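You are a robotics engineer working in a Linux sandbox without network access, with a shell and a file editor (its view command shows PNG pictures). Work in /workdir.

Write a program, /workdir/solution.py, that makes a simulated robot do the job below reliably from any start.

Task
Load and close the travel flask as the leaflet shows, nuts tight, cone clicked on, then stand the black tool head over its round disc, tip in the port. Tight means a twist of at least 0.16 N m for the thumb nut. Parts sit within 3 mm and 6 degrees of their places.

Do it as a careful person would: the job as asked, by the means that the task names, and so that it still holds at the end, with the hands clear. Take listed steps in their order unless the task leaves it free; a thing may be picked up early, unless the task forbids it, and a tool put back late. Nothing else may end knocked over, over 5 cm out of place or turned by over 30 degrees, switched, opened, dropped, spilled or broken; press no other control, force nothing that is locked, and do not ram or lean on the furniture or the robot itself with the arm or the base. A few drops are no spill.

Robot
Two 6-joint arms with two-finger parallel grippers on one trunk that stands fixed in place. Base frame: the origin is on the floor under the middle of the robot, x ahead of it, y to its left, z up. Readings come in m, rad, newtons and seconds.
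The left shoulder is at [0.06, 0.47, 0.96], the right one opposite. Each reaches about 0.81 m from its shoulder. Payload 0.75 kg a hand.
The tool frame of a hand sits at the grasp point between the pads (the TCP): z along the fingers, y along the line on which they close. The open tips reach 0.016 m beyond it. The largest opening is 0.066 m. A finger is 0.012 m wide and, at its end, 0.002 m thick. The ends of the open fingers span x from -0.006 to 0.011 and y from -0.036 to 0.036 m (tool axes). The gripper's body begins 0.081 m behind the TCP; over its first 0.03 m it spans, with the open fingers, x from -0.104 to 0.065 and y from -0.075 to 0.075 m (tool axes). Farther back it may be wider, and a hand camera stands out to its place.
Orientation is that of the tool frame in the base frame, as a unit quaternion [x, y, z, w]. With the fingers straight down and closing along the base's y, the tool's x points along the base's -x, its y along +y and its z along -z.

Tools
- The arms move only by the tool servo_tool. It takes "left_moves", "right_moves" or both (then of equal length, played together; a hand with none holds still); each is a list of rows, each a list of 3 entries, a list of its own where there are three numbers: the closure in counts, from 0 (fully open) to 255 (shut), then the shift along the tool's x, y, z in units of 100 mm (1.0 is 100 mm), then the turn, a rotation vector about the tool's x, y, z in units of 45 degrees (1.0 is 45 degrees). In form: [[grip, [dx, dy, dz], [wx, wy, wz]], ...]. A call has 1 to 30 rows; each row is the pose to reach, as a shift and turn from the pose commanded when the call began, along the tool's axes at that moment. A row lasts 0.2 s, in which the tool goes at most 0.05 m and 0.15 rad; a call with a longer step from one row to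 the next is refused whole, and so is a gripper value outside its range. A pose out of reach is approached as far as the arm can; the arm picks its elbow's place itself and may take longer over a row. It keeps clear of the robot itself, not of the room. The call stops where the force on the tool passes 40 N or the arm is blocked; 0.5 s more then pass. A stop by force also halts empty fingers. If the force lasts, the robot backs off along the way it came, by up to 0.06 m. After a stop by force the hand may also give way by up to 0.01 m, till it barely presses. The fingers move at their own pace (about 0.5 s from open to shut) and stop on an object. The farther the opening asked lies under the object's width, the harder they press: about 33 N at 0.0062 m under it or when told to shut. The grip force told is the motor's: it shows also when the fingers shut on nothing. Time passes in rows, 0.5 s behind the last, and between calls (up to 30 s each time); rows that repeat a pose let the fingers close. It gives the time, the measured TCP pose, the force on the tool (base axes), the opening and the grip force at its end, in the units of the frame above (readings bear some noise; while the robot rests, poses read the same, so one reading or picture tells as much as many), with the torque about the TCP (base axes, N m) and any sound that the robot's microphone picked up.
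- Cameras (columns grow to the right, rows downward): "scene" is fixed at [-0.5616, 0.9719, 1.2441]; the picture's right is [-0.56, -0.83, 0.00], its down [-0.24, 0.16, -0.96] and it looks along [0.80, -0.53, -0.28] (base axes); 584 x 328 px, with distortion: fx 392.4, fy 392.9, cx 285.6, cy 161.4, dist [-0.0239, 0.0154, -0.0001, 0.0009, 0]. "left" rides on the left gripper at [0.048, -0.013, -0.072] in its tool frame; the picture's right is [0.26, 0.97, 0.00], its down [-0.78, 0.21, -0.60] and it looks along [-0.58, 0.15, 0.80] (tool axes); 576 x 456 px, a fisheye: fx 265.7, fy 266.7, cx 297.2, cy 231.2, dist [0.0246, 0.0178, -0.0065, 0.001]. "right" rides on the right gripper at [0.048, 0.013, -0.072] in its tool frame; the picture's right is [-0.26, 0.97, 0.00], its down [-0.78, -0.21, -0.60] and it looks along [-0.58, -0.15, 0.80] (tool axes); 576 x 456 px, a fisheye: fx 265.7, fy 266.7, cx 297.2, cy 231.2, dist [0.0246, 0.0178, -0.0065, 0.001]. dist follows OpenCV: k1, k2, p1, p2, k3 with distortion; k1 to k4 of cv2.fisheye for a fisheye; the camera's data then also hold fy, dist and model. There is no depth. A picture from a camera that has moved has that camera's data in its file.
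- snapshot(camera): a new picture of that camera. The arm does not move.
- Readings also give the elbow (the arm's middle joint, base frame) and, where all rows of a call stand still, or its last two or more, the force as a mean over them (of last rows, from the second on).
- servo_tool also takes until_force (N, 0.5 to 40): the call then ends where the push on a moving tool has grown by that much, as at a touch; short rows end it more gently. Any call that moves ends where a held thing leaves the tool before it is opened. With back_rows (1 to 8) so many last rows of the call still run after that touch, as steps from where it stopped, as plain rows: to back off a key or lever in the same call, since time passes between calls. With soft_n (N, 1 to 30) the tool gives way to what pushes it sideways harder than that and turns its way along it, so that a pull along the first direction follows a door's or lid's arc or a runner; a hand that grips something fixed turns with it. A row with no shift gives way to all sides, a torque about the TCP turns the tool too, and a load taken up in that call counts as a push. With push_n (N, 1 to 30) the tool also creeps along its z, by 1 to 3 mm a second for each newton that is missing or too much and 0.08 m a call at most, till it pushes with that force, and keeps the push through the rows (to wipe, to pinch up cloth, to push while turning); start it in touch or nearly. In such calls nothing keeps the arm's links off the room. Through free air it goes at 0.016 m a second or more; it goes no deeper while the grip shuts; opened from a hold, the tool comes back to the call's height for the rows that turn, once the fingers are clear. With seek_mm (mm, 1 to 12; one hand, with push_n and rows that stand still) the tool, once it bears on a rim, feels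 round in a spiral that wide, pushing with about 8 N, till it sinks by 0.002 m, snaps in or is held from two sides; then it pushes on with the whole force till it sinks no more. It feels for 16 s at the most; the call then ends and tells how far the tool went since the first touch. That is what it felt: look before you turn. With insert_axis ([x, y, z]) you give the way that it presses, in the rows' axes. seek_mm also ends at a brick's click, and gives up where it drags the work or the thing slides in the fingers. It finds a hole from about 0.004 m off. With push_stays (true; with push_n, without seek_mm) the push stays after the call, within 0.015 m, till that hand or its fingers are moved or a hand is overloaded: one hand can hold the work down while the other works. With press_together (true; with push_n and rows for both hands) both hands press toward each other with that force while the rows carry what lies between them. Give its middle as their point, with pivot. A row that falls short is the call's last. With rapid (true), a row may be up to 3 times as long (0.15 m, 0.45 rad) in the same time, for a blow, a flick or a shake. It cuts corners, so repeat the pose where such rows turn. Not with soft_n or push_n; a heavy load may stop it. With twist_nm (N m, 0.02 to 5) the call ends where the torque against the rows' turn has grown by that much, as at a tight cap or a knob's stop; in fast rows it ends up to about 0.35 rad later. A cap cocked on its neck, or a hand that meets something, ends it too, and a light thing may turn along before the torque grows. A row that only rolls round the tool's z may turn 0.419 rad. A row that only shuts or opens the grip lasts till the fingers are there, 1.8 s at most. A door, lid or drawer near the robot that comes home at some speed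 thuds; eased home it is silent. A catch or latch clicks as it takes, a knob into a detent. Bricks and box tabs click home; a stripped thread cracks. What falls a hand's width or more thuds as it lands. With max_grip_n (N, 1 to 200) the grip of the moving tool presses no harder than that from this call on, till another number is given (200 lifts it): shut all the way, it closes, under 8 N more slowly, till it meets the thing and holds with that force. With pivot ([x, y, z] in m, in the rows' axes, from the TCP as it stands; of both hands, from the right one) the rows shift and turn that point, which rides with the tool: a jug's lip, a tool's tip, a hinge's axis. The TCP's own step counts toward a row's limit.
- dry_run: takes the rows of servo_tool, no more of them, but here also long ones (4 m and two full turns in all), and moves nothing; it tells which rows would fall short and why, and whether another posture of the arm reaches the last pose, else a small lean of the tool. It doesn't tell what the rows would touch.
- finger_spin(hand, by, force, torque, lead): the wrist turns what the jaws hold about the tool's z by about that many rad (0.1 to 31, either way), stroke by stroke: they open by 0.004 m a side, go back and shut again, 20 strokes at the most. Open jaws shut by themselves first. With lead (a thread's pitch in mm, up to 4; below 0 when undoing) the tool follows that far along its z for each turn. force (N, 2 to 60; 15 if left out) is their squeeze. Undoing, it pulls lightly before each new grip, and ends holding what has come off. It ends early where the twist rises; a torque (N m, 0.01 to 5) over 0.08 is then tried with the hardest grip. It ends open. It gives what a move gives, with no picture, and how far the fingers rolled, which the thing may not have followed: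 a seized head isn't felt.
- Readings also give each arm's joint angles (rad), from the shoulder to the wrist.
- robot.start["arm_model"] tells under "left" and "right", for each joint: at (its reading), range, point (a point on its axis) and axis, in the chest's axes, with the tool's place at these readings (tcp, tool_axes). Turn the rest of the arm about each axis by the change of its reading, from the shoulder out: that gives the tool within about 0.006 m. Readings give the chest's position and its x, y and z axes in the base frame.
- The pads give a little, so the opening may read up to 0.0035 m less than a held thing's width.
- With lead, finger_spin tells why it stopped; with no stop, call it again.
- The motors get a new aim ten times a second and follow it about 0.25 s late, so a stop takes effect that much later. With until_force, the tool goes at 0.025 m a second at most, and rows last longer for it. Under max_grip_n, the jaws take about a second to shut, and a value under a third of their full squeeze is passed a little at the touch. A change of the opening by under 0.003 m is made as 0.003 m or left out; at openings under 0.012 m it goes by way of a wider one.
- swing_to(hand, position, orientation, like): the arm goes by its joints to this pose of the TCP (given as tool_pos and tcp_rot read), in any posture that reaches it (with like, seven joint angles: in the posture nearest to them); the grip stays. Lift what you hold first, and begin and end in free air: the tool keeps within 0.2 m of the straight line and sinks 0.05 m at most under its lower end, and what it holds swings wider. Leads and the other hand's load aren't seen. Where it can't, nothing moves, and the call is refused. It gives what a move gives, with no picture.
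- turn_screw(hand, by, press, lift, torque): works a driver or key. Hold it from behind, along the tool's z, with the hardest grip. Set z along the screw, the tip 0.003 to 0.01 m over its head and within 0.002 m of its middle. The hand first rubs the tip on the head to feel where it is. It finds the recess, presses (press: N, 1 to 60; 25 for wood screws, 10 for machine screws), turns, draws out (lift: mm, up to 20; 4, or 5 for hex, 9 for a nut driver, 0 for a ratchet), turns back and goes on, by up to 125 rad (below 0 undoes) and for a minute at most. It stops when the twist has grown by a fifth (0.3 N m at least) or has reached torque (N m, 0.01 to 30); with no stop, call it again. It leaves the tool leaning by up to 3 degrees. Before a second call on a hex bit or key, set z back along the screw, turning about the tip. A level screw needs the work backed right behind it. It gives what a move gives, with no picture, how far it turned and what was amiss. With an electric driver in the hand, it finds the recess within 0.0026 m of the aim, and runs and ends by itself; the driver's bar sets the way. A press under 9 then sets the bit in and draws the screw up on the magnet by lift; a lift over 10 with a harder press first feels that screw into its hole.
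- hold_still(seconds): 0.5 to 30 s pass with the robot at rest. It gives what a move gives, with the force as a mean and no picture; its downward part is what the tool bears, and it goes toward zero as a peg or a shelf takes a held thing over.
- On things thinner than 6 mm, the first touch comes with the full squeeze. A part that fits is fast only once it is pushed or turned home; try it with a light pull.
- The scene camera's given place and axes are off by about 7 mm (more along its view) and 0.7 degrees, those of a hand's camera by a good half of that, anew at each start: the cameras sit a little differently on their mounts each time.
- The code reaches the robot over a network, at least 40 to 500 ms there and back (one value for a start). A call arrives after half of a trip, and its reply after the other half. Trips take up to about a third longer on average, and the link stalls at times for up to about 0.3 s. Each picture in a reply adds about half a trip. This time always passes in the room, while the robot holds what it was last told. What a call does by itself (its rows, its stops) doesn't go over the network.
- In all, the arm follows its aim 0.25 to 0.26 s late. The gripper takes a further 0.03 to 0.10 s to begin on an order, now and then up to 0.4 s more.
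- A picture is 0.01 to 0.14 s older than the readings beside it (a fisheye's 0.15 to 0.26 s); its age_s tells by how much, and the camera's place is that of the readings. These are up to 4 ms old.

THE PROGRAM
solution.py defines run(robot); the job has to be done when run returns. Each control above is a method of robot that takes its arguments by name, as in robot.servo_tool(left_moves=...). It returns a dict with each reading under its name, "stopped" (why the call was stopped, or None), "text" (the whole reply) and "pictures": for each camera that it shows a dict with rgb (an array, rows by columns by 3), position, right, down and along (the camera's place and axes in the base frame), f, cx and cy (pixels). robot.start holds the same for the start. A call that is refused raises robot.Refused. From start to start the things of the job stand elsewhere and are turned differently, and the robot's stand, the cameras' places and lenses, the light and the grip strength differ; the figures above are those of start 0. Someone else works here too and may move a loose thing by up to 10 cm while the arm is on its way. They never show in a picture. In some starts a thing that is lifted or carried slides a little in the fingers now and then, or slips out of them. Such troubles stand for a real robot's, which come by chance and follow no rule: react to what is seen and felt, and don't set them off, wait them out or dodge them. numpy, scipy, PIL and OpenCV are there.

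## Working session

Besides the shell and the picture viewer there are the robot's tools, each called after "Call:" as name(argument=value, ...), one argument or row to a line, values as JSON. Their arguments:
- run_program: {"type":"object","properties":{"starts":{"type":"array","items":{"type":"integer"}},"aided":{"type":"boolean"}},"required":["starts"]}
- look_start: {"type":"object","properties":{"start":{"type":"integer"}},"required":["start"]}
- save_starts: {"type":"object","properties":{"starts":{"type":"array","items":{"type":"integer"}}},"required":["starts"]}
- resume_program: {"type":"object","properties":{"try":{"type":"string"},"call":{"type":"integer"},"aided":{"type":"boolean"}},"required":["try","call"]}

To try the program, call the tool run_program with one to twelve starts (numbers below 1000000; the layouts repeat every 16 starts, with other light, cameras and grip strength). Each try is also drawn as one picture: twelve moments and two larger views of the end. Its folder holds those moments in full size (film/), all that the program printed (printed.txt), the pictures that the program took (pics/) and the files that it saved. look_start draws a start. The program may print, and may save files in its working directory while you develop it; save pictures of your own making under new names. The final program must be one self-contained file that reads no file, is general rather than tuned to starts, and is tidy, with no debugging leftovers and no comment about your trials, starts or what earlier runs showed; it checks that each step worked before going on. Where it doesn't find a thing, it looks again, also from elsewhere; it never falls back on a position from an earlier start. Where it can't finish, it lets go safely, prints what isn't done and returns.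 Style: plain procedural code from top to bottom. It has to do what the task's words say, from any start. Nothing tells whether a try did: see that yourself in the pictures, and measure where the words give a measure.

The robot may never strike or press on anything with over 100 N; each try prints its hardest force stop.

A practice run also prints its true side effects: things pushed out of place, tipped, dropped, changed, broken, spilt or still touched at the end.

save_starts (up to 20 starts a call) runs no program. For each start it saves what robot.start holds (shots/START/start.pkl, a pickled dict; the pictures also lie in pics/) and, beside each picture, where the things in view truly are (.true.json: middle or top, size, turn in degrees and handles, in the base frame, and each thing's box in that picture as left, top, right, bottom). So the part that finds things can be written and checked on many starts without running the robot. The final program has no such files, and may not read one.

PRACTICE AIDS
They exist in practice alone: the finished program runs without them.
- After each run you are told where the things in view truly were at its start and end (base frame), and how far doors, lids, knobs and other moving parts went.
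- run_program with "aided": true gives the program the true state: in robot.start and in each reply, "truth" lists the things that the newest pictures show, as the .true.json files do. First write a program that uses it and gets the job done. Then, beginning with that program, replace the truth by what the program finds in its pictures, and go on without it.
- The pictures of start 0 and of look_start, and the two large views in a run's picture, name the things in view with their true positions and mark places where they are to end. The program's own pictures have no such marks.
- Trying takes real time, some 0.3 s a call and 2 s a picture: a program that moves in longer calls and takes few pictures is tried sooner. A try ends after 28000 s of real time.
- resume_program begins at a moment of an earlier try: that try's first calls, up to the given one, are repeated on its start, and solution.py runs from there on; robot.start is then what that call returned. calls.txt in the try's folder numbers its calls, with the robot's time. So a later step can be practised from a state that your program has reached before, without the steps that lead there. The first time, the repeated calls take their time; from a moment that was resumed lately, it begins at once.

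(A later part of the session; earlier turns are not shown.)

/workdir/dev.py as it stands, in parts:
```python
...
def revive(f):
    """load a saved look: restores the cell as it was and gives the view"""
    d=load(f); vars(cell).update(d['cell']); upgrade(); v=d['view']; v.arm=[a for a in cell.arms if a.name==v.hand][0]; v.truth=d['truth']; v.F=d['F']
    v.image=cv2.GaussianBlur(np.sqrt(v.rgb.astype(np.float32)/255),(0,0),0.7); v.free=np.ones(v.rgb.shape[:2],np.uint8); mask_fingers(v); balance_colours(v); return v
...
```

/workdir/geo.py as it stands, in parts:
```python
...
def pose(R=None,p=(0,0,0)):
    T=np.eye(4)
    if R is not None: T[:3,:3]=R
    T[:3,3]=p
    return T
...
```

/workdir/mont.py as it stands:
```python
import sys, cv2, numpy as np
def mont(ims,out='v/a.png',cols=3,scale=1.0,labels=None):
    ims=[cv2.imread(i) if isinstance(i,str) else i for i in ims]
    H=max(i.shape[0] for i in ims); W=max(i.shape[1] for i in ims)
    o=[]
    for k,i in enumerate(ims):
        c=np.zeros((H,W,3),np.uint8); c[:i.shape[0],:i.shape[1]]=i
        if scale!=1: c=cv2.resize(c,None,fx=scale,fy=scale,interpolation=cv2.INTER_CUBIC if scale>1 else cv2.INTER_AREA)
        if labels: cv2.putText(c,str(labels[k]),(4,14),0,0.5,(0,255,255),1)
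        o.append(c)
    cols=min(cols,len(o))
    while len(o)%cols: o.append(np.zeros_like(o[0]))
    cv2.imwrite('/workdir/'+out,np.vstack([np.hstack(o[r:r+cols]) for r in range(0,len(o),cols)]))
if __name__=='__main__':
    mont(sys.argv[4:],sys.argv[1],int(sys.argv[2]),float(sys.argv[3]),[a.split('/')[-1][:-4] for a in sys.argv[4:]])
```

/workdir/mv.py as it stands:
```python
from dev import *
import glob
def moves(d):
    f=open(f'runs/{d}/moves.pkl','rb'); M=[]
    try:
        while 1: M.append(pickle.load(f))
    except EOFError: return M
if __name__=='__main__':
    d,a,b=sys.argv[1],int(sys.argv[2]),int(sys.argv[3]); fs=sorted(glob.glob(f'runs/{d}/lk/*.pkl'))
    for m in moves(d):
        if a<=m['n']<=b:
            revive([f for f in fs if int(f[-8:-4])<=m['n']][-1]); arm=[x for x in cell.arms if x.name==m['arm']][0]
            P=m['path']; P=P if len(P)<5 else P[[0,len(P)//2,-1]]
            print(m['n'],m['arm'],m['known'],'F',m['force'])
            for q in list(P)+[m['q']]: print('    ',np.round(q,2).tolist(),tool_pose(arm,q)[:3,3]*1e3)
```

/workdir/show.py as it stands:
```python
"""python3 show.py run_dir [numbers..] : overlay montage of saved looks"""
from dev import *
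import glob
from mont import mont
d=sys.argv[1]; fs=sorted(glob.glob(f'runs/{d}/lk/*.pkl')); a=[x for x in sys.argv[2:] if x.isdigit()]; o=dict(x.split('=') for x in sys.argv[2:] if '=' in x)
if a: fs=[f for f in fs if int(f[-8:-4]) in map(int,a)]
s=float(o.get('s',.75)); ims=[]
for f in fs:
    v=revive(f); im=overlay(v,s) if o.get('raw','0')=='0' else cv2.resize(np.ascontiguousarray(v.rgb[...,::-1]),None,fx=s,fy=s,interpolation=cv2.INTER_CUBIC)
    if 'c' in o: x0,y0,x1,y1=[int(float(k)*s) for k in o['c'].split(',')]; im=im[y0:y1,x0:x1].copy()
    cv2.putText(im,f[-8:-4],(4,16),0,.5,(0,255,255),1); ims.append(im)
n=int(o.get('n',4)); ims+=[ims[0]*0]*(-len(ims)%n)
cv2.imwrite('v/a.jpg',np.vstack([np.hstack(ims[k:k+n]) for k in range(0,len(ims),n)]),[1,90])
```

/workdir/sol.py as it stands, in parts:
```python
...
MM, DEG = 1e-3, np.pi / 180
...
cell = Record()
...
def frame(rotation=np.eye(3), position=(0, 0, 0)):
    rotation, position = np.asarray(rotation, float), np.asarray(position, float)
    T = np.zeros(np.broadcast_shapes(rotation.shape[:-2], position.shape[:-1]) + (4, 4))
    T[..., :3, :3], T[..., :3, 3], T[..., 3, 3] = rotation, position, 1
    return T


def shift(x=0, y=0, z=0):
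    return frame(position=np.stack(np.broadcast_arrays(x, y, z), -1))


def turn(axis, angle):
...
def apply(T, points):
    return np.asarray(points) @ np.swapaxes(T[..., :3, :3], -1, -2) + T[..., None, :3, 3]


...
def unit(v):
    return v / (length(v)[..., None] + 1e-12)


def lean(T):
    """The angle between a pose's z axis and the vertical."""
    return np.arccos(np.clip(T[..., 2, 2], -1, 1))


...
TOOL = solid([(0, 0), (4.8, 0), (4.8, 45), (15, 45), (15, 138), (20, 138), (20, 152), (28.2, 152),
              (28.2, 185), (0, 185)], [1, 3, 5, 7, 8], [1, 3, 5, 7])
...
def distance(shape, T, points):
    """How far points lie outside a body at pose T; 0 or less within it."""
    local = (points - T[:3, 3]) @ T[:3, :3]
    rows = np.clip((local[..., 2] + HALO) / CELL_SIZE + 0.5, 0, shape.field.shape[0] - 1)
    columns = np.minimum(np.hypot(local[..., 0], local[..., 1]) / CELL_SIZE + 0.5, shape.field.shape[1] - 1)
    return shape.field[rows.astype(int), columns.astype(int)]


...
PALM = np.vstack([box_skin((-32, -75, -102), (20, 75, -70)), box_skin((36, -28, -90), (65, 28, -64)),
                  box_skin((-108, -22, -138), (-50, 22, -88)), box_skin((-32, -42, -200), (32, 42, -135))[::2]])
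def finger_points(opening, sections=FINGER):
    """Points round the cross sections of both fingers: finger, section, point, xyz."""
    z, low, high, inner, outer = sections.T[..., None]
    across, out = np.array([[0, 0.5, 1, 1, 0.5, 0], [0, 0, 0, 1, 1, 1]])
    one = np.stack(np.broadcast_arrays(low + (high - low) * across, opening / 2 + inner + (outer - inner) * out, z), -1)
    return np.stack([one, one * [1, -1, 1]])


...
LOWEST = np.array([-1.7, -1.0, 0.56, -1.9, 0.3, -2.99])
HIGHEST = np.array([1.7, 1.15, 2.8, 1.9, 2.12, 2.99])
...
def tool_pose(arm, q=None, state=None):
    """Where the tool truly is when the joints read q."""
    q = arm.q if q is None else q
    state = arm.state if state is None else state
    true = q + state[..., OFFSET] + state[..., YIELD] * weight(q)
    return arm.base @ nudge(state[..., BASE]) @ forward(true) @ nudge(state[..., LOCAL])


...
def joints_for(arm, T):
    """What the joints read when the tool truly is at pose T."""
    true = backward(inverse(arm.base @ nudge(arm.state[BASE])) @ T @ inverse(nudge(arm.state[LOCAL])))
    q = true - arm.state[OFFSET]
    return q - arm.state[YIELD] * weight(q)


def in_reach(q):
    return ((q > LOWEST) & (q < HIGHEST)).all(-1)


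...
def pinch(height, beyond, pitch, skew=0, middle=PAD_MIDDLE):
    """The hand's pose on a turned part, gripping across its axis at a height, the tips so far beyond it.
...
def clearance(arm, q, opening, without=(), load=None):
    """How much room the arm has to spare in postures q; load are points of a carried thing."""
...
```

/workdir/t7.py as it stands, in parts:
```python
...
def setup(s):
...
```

```bash
cd /workdir && export OMP_NUM_THREADS=1
grep "plan tool" runs/026_start46/log.txt; cat > t14.py <<'EOF'
from t7 import *
import sol
sol.LOWEST[2]=.45; sol.HIGHEST[1]=1.19; sol.LOWEST[4]=.25
cell.flask_still=True
for s in (8,2):
    F=setup(s); tool=cell.parts[5]; tool.pose=shift(.188,-.276,.002)@turn(Z,89*DEG)@turn(Y,83*DEG)
    for p in cell.parts:
        if p is not tool: p.pose=None
    spins=turn(Z,np.arange(72)*5*DEG)
    for arm in cell.arms:
      for zs in ((20,30),(58,70,84),(100,108),(116,124)):
        R=[]
        for z in zs:
          for pitch in range(45,140,8):
            for side in (-1,1):
              for skew in (-24,-12,0,12,24):
                r=4.8 if z<45 else 15; w=2*r/np.cos(skew*DEG)+(11 if z>45 else 9)+14*abs(np.tan(skew*DEG))
                g=pinch(z*MM,(5.5 if z>45 else 3)*MM,side*pitch*DEG,skew*DEG)
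                if distance(TOOL,np.eye(4),apply(g,np.vstack([finger_points(min(w,2*r+11)*MM).reshape(-1,3),PALM]))).min()<(-.5 if skew else .5)*MM and distance(TOOL,np.eye(4),apply(g,np.vstack([finger_points(w*MM).reshape(-1,3),PALM]))).min()<1*MM: continue
                T=tool.pose@spins@g; q=joints_for(arm,T); k=in_reach(q)
                if not k.any(): continue
                c=clearance(arm,q[k],w*MM,[tool]); out=unit((T[k,:3,3]-arm.base[:3,3])*[1,1,0])
                m=sum(in_reach(joints_for(arm,frame(position=out*d*MM)@T[k]))*2 for d in range(2,22,2))
                i=np.argmax(np.minimum(c*1e3*2+4,m)); R.append((min(c[i]*2e3+4,m[i]),z,side*pitch,skew,round(c[i]*1e3,1),m[i],round(180-lean(T[k][i])/DEG)))
        R.sort(reverse=True); print(s,arm.name,[tuple(float(x) for x in r[1:]) for r in R[:2]],[tuple(float(x) for x in r[1:]) for r in R if r[3]==0][:1])
EOF
python3 t14.py
```

```text
[561 1219s] plan tool head 1 last False cost 15.50 to [  -5.  -336.7    9.1] 83 lean 57
[567 1237s] plan tool head 0 last False cost 5.64 to [  -5.  -152.8   15.3] 85 lean 51
[578 1268s] plan tool head 1 last False cost 15.23 to [  -5.  -336.8    9.7] 83 lean 56
8 left [] []
8 left [(84.0, -53.0, 12.0, -7.2, 0.0, 58.0), (84.0, -53.0, 24.0, -7.4, 0.0, 58.0)] [(84.0, -53.0, 0.0, -10.7, 0.0, 58.0)]
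8 left [(108.0, -61.0, 12.0, -0.1, 0.0, 48.0), (108.0, -61.0, 0.0, -2.0, 0.0, 48.0)] [(108.0, -61.0, 0.0, -2.0, 0.0, 48.0)]
8 left [(124.0, 61.0, 0.0, 1.0, 8.0, 48.0), (124.0, -61.0, 0.0, 0.0, 10.0, 48.0)] [(124.0, 61.0, 0.0, 1.0, 8.0, 48.0)]
8 right [(30.0, -117.0, 24.0, 2.6, 20.0, 45.0), (30.0, 109.0, 24.0, 2.4, 14.0, 39.0)] [(30.0, -109.0, 0.0, 2.1, 12.0, 39.0)]
8 right [(70.0, -125.0, 24.0, 1.6, 8.0, 53.0), (58.0, -125.0, 24.0, 1.8, 6.0, 51.0)] [(84.0, -125.0, 0.0, -0.6, 2.0, 53.0)]
8 right [(100.0, -117.0, 24.0, 1.0, 2.0, 55.0), (100.0, -117.0, 12.0, -0.2, 2.0, 55.0)] [(100.0, -125.0, 0.0, -2.5, 0.0, 56.0)]
8 right [] []
2 left [] []
2 left [] []
2 left [] []
2 left [] []
2 right [(30.0, -117.0, 24.0, 2.6, 16.0, 45.0), (30.0, -109.0, 24.0, 2.4, 14.0, 39.0)] [(30.0, -109.0, 0.0, 2.1, 14.0, 39.0)]
2 right [(70.0, -125.0, 24.0, 1.6, 8.0, 53.0), (70.0, -117.0, 24.0, 0.7, 10.0, 48.0)] [(84.0, -117.0, 0.0, -0.4, 6.0, 48.0)]
2 right [(100.0, -117.0, 24.0, 2.6, 8.0, 52.0), (108.0, -117.0, 24.0, 2.0, 12.0, 55.0)] [(108.0, -109.0, 0.0, 0.6, 8.0, 51.0)]
2 right [(116.0, -117.0, 24.0, 2.9, 8.0, 55.0), (116.0, -117.0, 12.0, 1.7, 8.0, 55.0)] [(116.0, -109.0, 0.0, 1.5, 4.0, 51.0)]
```

```bash
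cd /workdir && export OMP_NUM_THREADS=1 && grep -n "stroke" runs/026_start40/log.txt runs/026_start47/log.txt | cut -c1-100; ./R 026_start40 440 490 200 | grep -v force | tail -13 | cut -c1-180; for s in 32 33 39 45 47; do grep checkpoint runs/026_start$s/log.txt | sed -e 's/.* \([0-9]*\)s\].*/\1/' | tr '\n' ' '; echo; done
```

```text
runs/026_start40/log.txt:124:[310 611s] stroke first nut left 320 lean 0
runs/026_start40/log.txt:168:[440 919s] stroke second nut left 320 lean 0
runs/026_start47/log.txt:218:[443 821s] stroke first nut left 320 lean 0
runs/026_start47/log.txt:258:[576 1121s] stroke second nut left 325 lean 0
440 refit second nut [0.7 -81. 104.9] lean 0.7 az 90 sup 0.71 col 0.81 n 63 chg [-0.6 -1.1 -3.2 -0.4 -0.4 -0.1] | t-e [0.3 -0.1 -0.6] tilt 0
440 stroke second nut left 320 lean 0
447 refit second nut [0.5 -80.7 105.] lean 0.0 az 0 sup 0.63 col 0.64 n 63 chg [-0.2 0.2 4.3 -0. 0. -0.] | t-e [0.5 -0.3 -0.6] tilt 0
452 twisted second nut False tz [0.09, 0.14, 0.17] F [6.1 -5.8 7.] w 0.0224 at [0.2 -80.8 117.8] nut [1. -81. 112.] 145.0 flask [-1. 2.] -89.0
456 refit second nut [-7.9 -82. 96.9] lean 0.0 az 152 sup 0.34 col 0.33 n 63 chg [-8.4 -1.4 -3.8 -0. -0. 0.] | t-e [-0.1 1. 7.5] tilt 0
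461 twisted second nut False tz [0.09, 0.02, 0.16] F [5.2 -7.7 -0.2] w 0.021 at [2.2 -89.1 119.5] nut [-4. -86. 111.] -131.0 flask [-6. -3.] -88.0
465 refit second nut [-5.5 -85.4 101.9] lean 0.0 az 160 sup 0.51 col 0.63 n 52 chg [-6. -4.7 1.2 -0. -0. 0.] | t-e [1.5 -0.6 1.5] tilt 0
469 twisted second nut False tz [0.06, -0.06, 0.12] F [4. -4.1 0.2] w 0.0224 at [-7.1 -86.4 120.] nut [-6. -87. 110.] -89.0 flask [-8. -4.] -89.0
473 refit second nut [-6.6 -86.6 103.1] lean 0.0 az 6 sup 0.66 col 0.56 n 63 chg [-1.1 -1.2 2.4 -0. 0. -0.] | t-e [0.6 -0.4 -0.7] tilt 0
477 twisted second nut False tz [0.0, -0.07, 0.12] F [-5.8 4.7 0.6] w 0.0224 at [-5.6 -86.9 119.] nut [-6. -87. 110.] -48.0 flask [-8. -4.] -89.0
481 refit second nut [-6.4 -87. 102.6] lean 0.0 az 2 sup 0.64 col 0.56 n 63 chg [0.1 -0.4 1.9 -0. 0. -0.] | t-e [0.4 -0. -0.2] tilt 0
487 twisted second nut False tz [-0.03, -0.08, 0.13] F [6.2 -5.6 -0.1] w 0.0224 at [-6.2 -87. 121.4] nut [-6. -87. 109.] -7.0 flask [-8. -4.] -89.0
0 74 166 275 333 382 699 1058 1115 1178 1236 
0 58 116 160 212 266 627 1183 1254 1332 1396 
0 57 112 169 282 341 665 1316 1378 1471 1559 
0 67 152 259 364 409 704 964 1027 1086 1200 
0 65 133 438 665 709 1017 1333 1383 1442     step(*a); cell.done=i+1; checkpoint(name) 
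```

```bash
cd /workdir && export OMP_NUM_THREADS=1 && python3 show.py 026_start40 447 456 465 s=.8 n=3; python3 mv.py 026_start40 446 460 | cut -c1-100;  sed -n 447,461p runs/026_start40/calls.txt | tr '\n' ';'; python3 - <<'EOF'
from dev import *
for n in (447,456,465):
    v=revive(f'runs/026_start40/lk/{n:04d}.pkl'); print(n,tool_pose(v.arm)[:3,3]*1e3,np.round(v.q,3).tolist(),v.support,[(np.array(t['centre'])-v.F)*1e3 for t in v.truth['travel flask']])
EOF
```

```text
448 left True F [ 0.6 -0.4  2.2]
     [-0.76, 0.75, 0.85, 0.04, 1.52, -2.74] [  1.2 -80.6 124. ]
     [-0.76, 0.76, 0.85, 0.04, 1.52, -2.74] [  0.5 -80.7 120.7]
     [-0.76, 0.76, 0.85, 0.04, 1.52, -2.74] [  1.1 -80.5 119.5]
457 left True F [ 7.3 -7.4 -0.3]
     [-0.77, 0.76, 0.85, 0.04, 1.52, -2.72] [ -1.8 -83.8 117.6]
     [-0.76, 0.76, 0.85, 0.04, 1.52, -2.73] [  0.5 -80.7 120.7]
     [-0.76, 0.75, 0.85, 0.04, 1.52, -2.73] [ -0.7 -80.6 121.7]
458 left True F [-9.7  9.  -1.9]
     [-0.76, 0.75, 0.85, 0.04, 1.52, -2.73] [ -0.7 -80.6 121.7]
     [-0.76, 0.76, 0.85, 0.04, 1.52, -2.73] [  0.5 -80.7 120.7]
     [-0.76, 0.76, 0.85, 0.04, 1.52, -2.73] [  0.3 -81.3 120.4]
447 934.8 s snapshot;448 936.6 s servo_tool;449 938.3 s servo_tool;450 943.4 s servo_tool;451 948.5 s servo_tool;452 951.6 s servo_tool;453 953.1 s servo_tool;454 957.2 s servo_tool;455 958.3 s hold_still;456 958.5 s snapshot;457 960.3 s servo_tool;458 962.0 s servo_tool;459 963.7 s servo_tool;460 972.0 s servo_tool;461 973.3 s servo_tool;447 [  1.2 -80.6 124. ] [-0.759, 0.754, 0.846, 0.038, 1.522, -2.737] 0.9191337267490857 [array([-1.,  2., 56.])]
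456 [ -1.8 -83.8 117.6] [-0.768, 0.764, 0.848, 0.04, 1.518, -2.719] 0.9221964011093831 [array([-6.,  2., 56.])]
465 [  1.7 -81.8 118.6] [-0.761, 0.77, 0.835, 0.04, 1.526, -2.721] 0.917241676881735 [array([-6., -3., 56.])]
```

View /workdir/v/a.jpg

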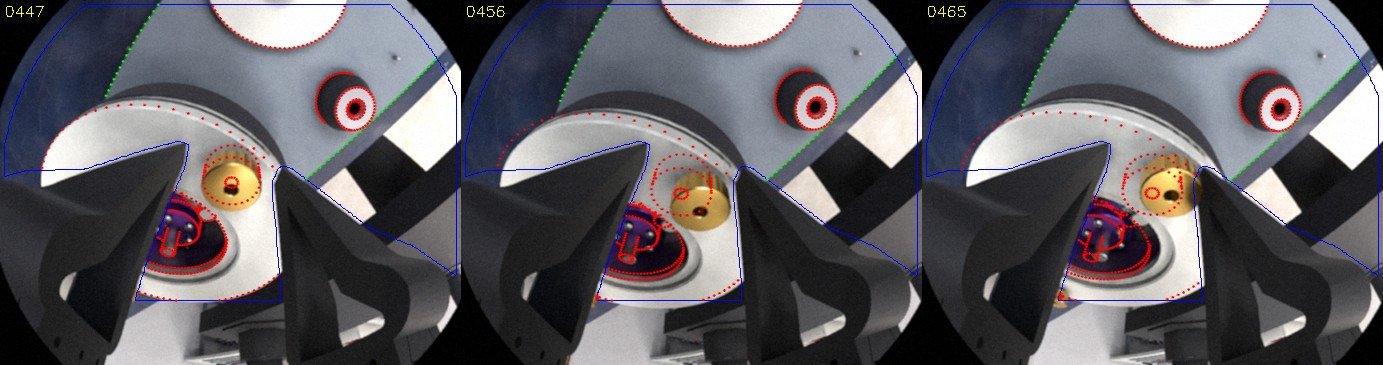

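```bash
cd /workdir && ls && wc -l src/*.py
```

```text
L
N
R
S
T_005_start12.pkl
T_005_start9.pkl
__pycache__
ba.py
ba_cams.pkl
build.py
dev.py
ed.py
exp.py
exp_all.py
exp_cal.py
exp_fric.py
f1.py
f2.py
f3.py
f4.py
f5.py
geo.py
kin.py
m1.pkl
m1.py
m10.py
m11.py
m12.py
m13.py
m2.py
m3.py
m4.py
m5.py
m6.py
m7.py
m8.py
m9.py
meas.py
mont.py
mv.py
pics
plot.py
runs
shots
show.py
sol.py
solution.py
src
start0
t1.py
t10.py
t11.py
t12.py
t13.py
t14.py
t2.py
t3.py
t4.py
t5.py
t6.py
t7.py
t8.py
t9.py
tomo.py
v
  119 src/a_geometry.py
  166 src/b_shapes.py
  115 src/c_arm.py
  226 src/d_vision.py
  146 src/e_parts.py
  165 src/f_plan.py
  163 src/g_motion.py
  184 src/h_looking.py
  165 src/i_handling.py
  118 src/j_nuts.py
  137 src/k_job.py
 1704 total
```

```bash
cd /workdir && cat src/a_geometry.py src/b_shapes.py
```

```text
"""Load and close the travel flask, then stand the tool head in its port.

All poses are 4 x 4 matrices in the frame of the work: its origin lies on the top of the
board under the middle of the flask, x points away from the robot and z up. Each hand
finds its own place in that frame from the edges of board and flask in its pictures.
"""
from types import SimpleNamespace as Record

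import cv2
import numpy as np
from scipy.spatial.transform import Rotation

MM, DEG = 1e-3, np.pi / 180
X, Y, Z = 0, 1, 2
UP = np.array([0.0, 0.0, 1.0])

cell = Record()


def note(*words):
    pass


class Trouble(Exception):
    """A step cannot be done."""


class Lost(Exception):
    """A part has slipped out of the fingers."""


# ---------------------------------------------------------------- geometry

def frame(rotation=np.eye(3), position=(0, 0, 0)):
    rotation, position = np.asarray(rotation, float), np.asarray(position, float)
    T = np.zeros(np.broadcast_shapes(rotation.shape[:-2], position.shape[:-1]) + (4, 4))
    T[..., :3, :3], T[..., :3, 3], T[..., 3, 3] = rotation, position, 1
    return T


def shift(x=0, y=0, z=0):
    return frame(position=np.stack(np.broadcast_arrays(x, y, z), -1))


def turn(axis, angle):
    i, j = (axis + 1) % 3, (axis + 2) % 3
    T = frame(position=np.zeros(np.shape(angle) + (3,)))
    T[..., i, i] = T[..., j, j] = np.cos(angle)
    T[..., j, i] = np.sin(angle)
    T[..., i, j] = -T[..., j, i]
    return T


def nudge(step):
    """The pose change for a shift and a rotation vector, six numbers in all."""
    step = np.array(step, float)
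    return frame(Rotation.from_rotvec(step[..., 3:]).as_matrix(), step[..., :3])


def gap(A, B):
    """The six numbers that nudge pose A to pose B."""
    T = inverse(A) @ B
    return np.concatenate([T[..., :3, 3], Rotation.from_matrix(T[..., :3, :3]).as_rotvec()], -1)


def inverse(T):
    back = np.swapaxes(T[..., :3, :3], -1, -2)
    return frame(back, -(back @ T[..., :3, 3:])[..., 0])


def apply(T, points):
    return np.asarray(points) @ np.swapaxes(T[..., :3, :3], -1, -2) + T[..., None, :3, 3]


def length(v):
    return np.linalg.norm(v, axis=-1)


def unit(v):
    return v / (length(v)[..., None] + 1e-12)


def lean(T):
    """The angle between a pose's z axis and the vertical."""
    return np.arccos(np.clip(T[..., 2, 2], -1, 1))


def tipped(T, axis):
    """Pose T turned about its origin, the shortest way, till its z runs along the axis."""
    about = np.cross(T[:3, 2], axis)
    angle = np.arctan2(length(about), T[:3, 2] @ axis)
    return frame(Rotation.from_rotvec(unit(about) * angle).as_matrix() @ T[:3, :3], T[:3, 3])


def between(A, B, share):
    """Poses on the straight way from A to B."""
    return A @ nudge(np.multiply.outer(share, gap(A, B)))


def circle(radius, z, count, x=0, y=0):
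    """Points on a level circle, each with its tangent."""
    a = np.arange(count) * 2 * np.pi / count
    return np.c_[x + radius * np.cos(a), y + radius * np.sin(a), z + 0 * a, -np.sin(a), np.cos(a), 0 * a]


def line(start, end, count):
    """Points on a straight line, each with its tangent."""
    start, end = np.array(start, float), np.array(end, float)
    share = (np.arange(count)[:, None] + 0.5) / count
    return np.c_[start + (end - start) * share, np.tile(unit(end - start), (count, 1))]


def apply_to_curve(T, curve):
    return np.c_[apply(T, curve[:, :3]), curve[:, 3:] @ T[:3, :3].T]


def spread(shifts, turns):
    """A pose covariance from standard deviations in mm and degrees."""
    return np.diag(np.r_[np.ones(3) * shifts * MM, np.ones(3) * turns * DEG] ** 2)
# ---------------------------------------------------------------- shapes of the things

CELL_SIZE, HALO = 0.5 * MM, 60 * MM
BENCH, FLANGE, FLOOR, STUD_TOP, STUD_OFFSET = -8 * MM, 88 * MM, 36 * MM, 112 * MM, 83.1 * MM
LID_TOP, RECESS, DISC_TOP = 12 * MM, 6 * MM, 8 * MM
RING_OFFSET = 36 * MM
BOARD = np.array([[-108.6, -379.1], [108.6, 328.5]]) * MM
BENCH_TOP = np.array([[-150, -560], [250, 350]]) * MM

# Boxes that the hands stay out of: bench, board, console, leaflet stand, lamps, dewar, pegs.
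FURNITURE = np.array([
    [[-152, -1200, -300], [900, 900, -8]],
    [[-110, -380, -9], [110, 330, 0]],
    [[255, -700, -9], [900, 900, 190]],
    [[-152, 365, -9], [900, 900, 190]],
    [[152, -440, -9], [255, -368, 170]],
    [[100, -600, -9], [255, -448, 170]],
    [[-200, -1200, -9], [900, -640, 190]],
    [[-51, -280, -1], [-45, -274, 8]],
    [[-75, -228, -1], [-69, -222, 8]],
]) * MM
# The front edge and the top of the plate that carries the arms, in the robot's base frame.
PLATE_FRONT, PLATE_TOP = 0.176, 0.846


def solid(profile, rims, sides):
    """A turned body from its (radius, height) profile in mm.

    rims and sides name the corners and stretches of the profile that show as edges.
    """
    profile = np.array(profile, float) * MM
    radius, height = profile.max(0)
    filled = np.zeros((round((height + 2 * HALO) / CELL_SIZE), round((radius + HALO) / CELL_SIZE)), np.uint8)
    cv2.fillPoly(filled, [np.round((profile + [0, HALO]) / CELL_SIZE * 16).astype(np.int32)], 1, shift=4)
    outside, inside = (cv2.distanceTransform(image, cv2.DIST_L2, 5) for image in (1 - filled, filled))
    field = np.where(filled, 1 - inside, outside) * CELL_SIZE
    skin = []
    for a, b in zip(profile, np.roll(profile, -1, 0)):
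        for r, z in np.linspace(a, b, int(length(b - a) / (14 * MM)) + 1, endpoint=False):
            skin.append(circle(r, z, int(np.clip(r / (0.9 * MM), 1, 32)))[:, :3])
    return Record(profile=profile, rims=rims, sides=sides, radius=radius, height=height, field=field,
                  skin=np.vstack(skin), middle=shift(z=height / 2), size=np.hypot(radius, height / 2),
                  holes=np.zeros((0, 6)), bare=None)


PUCK = solid([(0, 0), (24.5, 0), (24.8, 1.5), (24.75, 16.1), (6.1, 16.1), (6.1, 44.1), (0, 44.1)], [2, 3, 5], [2, 4])
NUT = solid([(2.6, 0), (7, 0), (7, 5.3), (12, 5.3), (11.8, 15.3), (2.6, 15.3)], [0, 1, 3, 4, 5], [1, 3])
CONE = solid([(13, 0), (26.5, 0), (26.9, 0.6), (26.9, 3), (18.8, 27.6), (8.7, 27.8), (6.2, 25), (6.2, 12), (13, 12)],
             [2, 4, 5, 6], [3])
DISC = solid([(7.1, 0), (55, 0), (55, 8.2), (13, 8.2), (13, 19.7), (7.1, 19.8)], [2, 4, 5], [3])
LID = solid([(48, 0), (96.5, 0), (96.5, 11), (96.1, 11.7), (58.5, 12), (56.5, 10), (56.5, 6.2), (47.8, 6.2)],
            [0, 3, 7], [])
LID.holes = np.vstack([circle(2.55 * MM, LID_TOP, 16, y=y) for y in (-STUD_OFFSET, STUD_OFFSET)])
# Circles within which a part does not show its colour.
CONE.bare, LID.bare = (18.8 * MM, 27.6 * MM), (48 * MM, RECESS)
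TOOL = solid([(0, 0), (4.8, 0), (4.8, 45), (15, 45), (15, 138), (20, 138), (20, 152), (28.2, 152),
              (28.2, 185), (0, 185)], [1, 3, 5, 7, 8], [1, 3, 5, 7])
FLASK = solid([(0, 0), (80, 0), (80, 50), (98, 50), (98, 87), (96.8, 88.2), (68.4, 88.4), (68, 87), (68, 36),
               (0, 36)], [], [])
STUD = solid([(0, 0), (2.5, 0), (2.5, 24), (0, 24)], [], [])


def describe_part(shape, weight, postures, tries, wobble, rests=(), play=((1.2, 0.5, 0.6), (0.7, 3, 0.1))):
    """Give a shape the traits of a loose part.

    postures are the ways it may be found lying: lean in degrees, in how many directions, and the
    odds. So many guesses at its pose are tried, each good to wobble degrees. rests are the leans at
    which it can be let go while it is set upright, and play the mm and degrees by which it shifts
    in a closing hand.
    """
    vars(shape).update(weight=weight, postures=postures, tries=tries, wobble=wobble, rests=rests, play=play)


describe_part(PUCK, 0.8, [(0, 1, 1), (18, 6, 0.85), (90, 10, 0.5), (122, 10, 0.5)], 12, 8, (45, 90))
describe_part(NUT, 0.3, [(0, 1, 1), (45, 8, 0.7), (90, 8, 0.7), (180, 1, 0.6), (135, 8, 0.4)], 40, 12, (46, 100))
describe_part(CONE, 0.5, [(0, 1, 1), (16, 6, 0.7), (180, 1, 0.5), (108, 10, 0.4)], 14, 7, (45, 108))
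describe_part(DISC, 1.1, [(0, 1, 1)], 3, 3)
describe_part(LID, 2.8, [(0, 1, 1)], 3, 2, play=((1.5, 1.5, 0.5), (0.4, 0.4, 1.5)))
describe_part(TOOL, 2, [(83, 48, 1)], 10, 3, play=((2, 1, 2), (4, 6, 0.1)))

RING = solid([(25.4, 0), (29, 0), (29, 7.2), (25.4, 7.2)], [2, 3], [])
PEGS = [(solid([(0, 0), (2.5, 0), (2.5, 8), (0, 8)], [], []), shift(x * MM, y * MM)) for x, y in ((-48, -277), (-72, -225))]
FIXTURES = [(FLASK, np.eye(4)), (STUD, shift(0, -STUD_OFFSET, FLANGE)), (STUD, shift(0, STUD_OFFSET, FLANGE))]


def distance(shape, T, points):
    """How far points lie outside a body at pose T; 0 or less within it."""
    local = (points - T[:3, 3]) @ T[:3, :3]
    rows = np.clip((local[..., 2] + HALO) / CELL_SIZE + 0.5, 0, shape.field.shape[0] - 1)
    columns = np.minimum(np.hypot(local[..., 0], local[..., 1]) / CELL_SIZE + 0.5, shape.field.shape[1] - 1)
    return shape.field[rows.astype(int), columns.astype(int)]


def screened(shape, T, eye, points):
    """Which points a body at pose T hides from the eye."""
    way = unit(eye - points)
    to_middle = (T @ shape.middle)[:3, 3] - points
    along = (to_middle * way).sum(1)
    half = np.sqrt(np.maximum(shape.size ** 2 - (to_middle ** 2).sum(1) + along ** 2, 0))
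    near, far = np.maximum(along - half, 0.7 * MM), np.minimum(along + half, length(eye - points))
    hidden = far > near
    depth = near[hidden, None] + (far - near)[hidden, None] * np.linspace(0, 1, 60) ** 1.5
    hidden[hidden] = (distance(shape, T, points[hidden, None] + way[hidden, None] * depth[..., None]) < 0).any(1)
    return hidden


def outline(shape, T, eye):
    """The edges of a body at pose T that face the eye, as points with tangents."""
    local = apply(inverse(T), [eye])[0]
    curves = [shape.holes]
    for r, z in shape.profile[shape.rims]:
        curves.append(circle(r, z, int(np.clip(r / (0.45 * MM), 14, 90))))
    for i in shape.sides:
        (r0, z0), (r1, z1) = shape.profile[i:i + 2]
        cosine = (r0 + (local[2] - z0) * (r1 - r0) / (z1 - z0)) / (length(local[:2]) + 1e-9)
        if abs(cosine) < 0.93:
            for a in np.arctan2(local[1], local[0]) + np.arccos(cosine) * np.array([-1, 1]):
                curves.append(line((r0 * np.cos(a), r0 * np.sin(a), z0), (r1 * np.cos(a), r1 * np.sin(a), z1),
                                   int(3 + abs(z1 - z0) / (4 * MM))))
    curve = apply_to_curve(T, np.vstack(curves))
    return curve[~screened(shape, T, eye, curve[:, :3])]


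def ground(points):
    """The height of the board or the bench under points."""
    on_board = ((points[..., :2] > BOARD[0]) & (points[..., :2] < BOARD[1])).all(-1)
    return np.where(on_board, 0, BENCH)


# A finger in cross sections, in mm: z, its span in x, and its span outward from the grip.
# FINGER has some room to spare, FINGER_SEEN is what the camera sees of it.
FINGER = np.array([(16, -4, 9, 0, 2.5), (10, -6, 11, 0, 4.5), (3, -9, 12, 0, 8), (-5, -12, 14, 0, 11),
                   (-14, -15, 16, 0, 15), (-25, -19, 19, 0, 20), (-37, -23, 23, 0, 24), (-50, -27, 27, 0, 27),
                   (-68, -22, 22, 0, 30)]) * MM
FINGER_SEEN = np.array([(16, -1.4, 7, 0, 2.3), (14, -2.3, 8.5, 0.1, 3.2), (-5, -9.2, 12.4, 2, 11.3),
                        (-25, -16.4, 16.4, 4, 19.8), (-37, -20.8, 22.5, 5.1, 27), (-50, -26, 27, 6.4, 31),
                        (-68, -24, 22, 7, 45)]) * MM
PAD_MIDDLE, FINGER_TIP, FULL_OPENING = 2.5 * MM, 16 * MM, 66 * MM


def box_skin(low, high):
    """Points on the faces of a box given in mm."""
    counts = [int((b - a) / 22) + 2 for a, b in zip(low, high)]
    grid = np.stack(np.meshgrid(*map(np.linspace, low, high, counts)), -1).reshape(-1, 3)
    return grid[((grid == low) | (grid == high)).any(1)] * MM


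# The gripper's rail, its two cameras and the wrist.
PALM = np.vstack([box_skin((-32, -75, -102), (20, 75, -70)), box_skin((36, -28, -90), (65, 28, -64)),
                  box_skin((-108, -22, -138), (-50, 22, -88)), box_skin((-32, -42, -200), (32, 42, -135))[::2]])


def finger_points(opening, sections=FINGER):
    """Points round the cross sections of both fingers: finger, section, point, xyz."""
    z, low, high, inner, outer = sections.T[..., None]
    across, out = np.array([[0, 0.5, 1, 1, 0.5, 0], [0, 0, 0, 1, 1, 1]])
    one = np.stack(np.broadcast_arrays(low + (high - low) * across, opening / 2 + inner + (outer - inner) * out, z), -1)
    return np.stack([one, one * [1, -1, 1]])


def finger_edges(opening):
    """The edges of the fingers that their hand's camera sees."""
    one = np.vstack([line((8.25, 2.72, 15), (16.41, 19.68, -25), 20), line((-21.72, 5.47, -40), (-2.32, 0.16, 14), 30),
                     line((-1.2, -0.1, 16), (6.2, -0.05, 16), 6)])
    one[:, :3] = one[:, :3] * MM + [0, opening / 2, 0]
    return np.vstack([one, one * [1, -1, 1, -1, 1, -1]])
```

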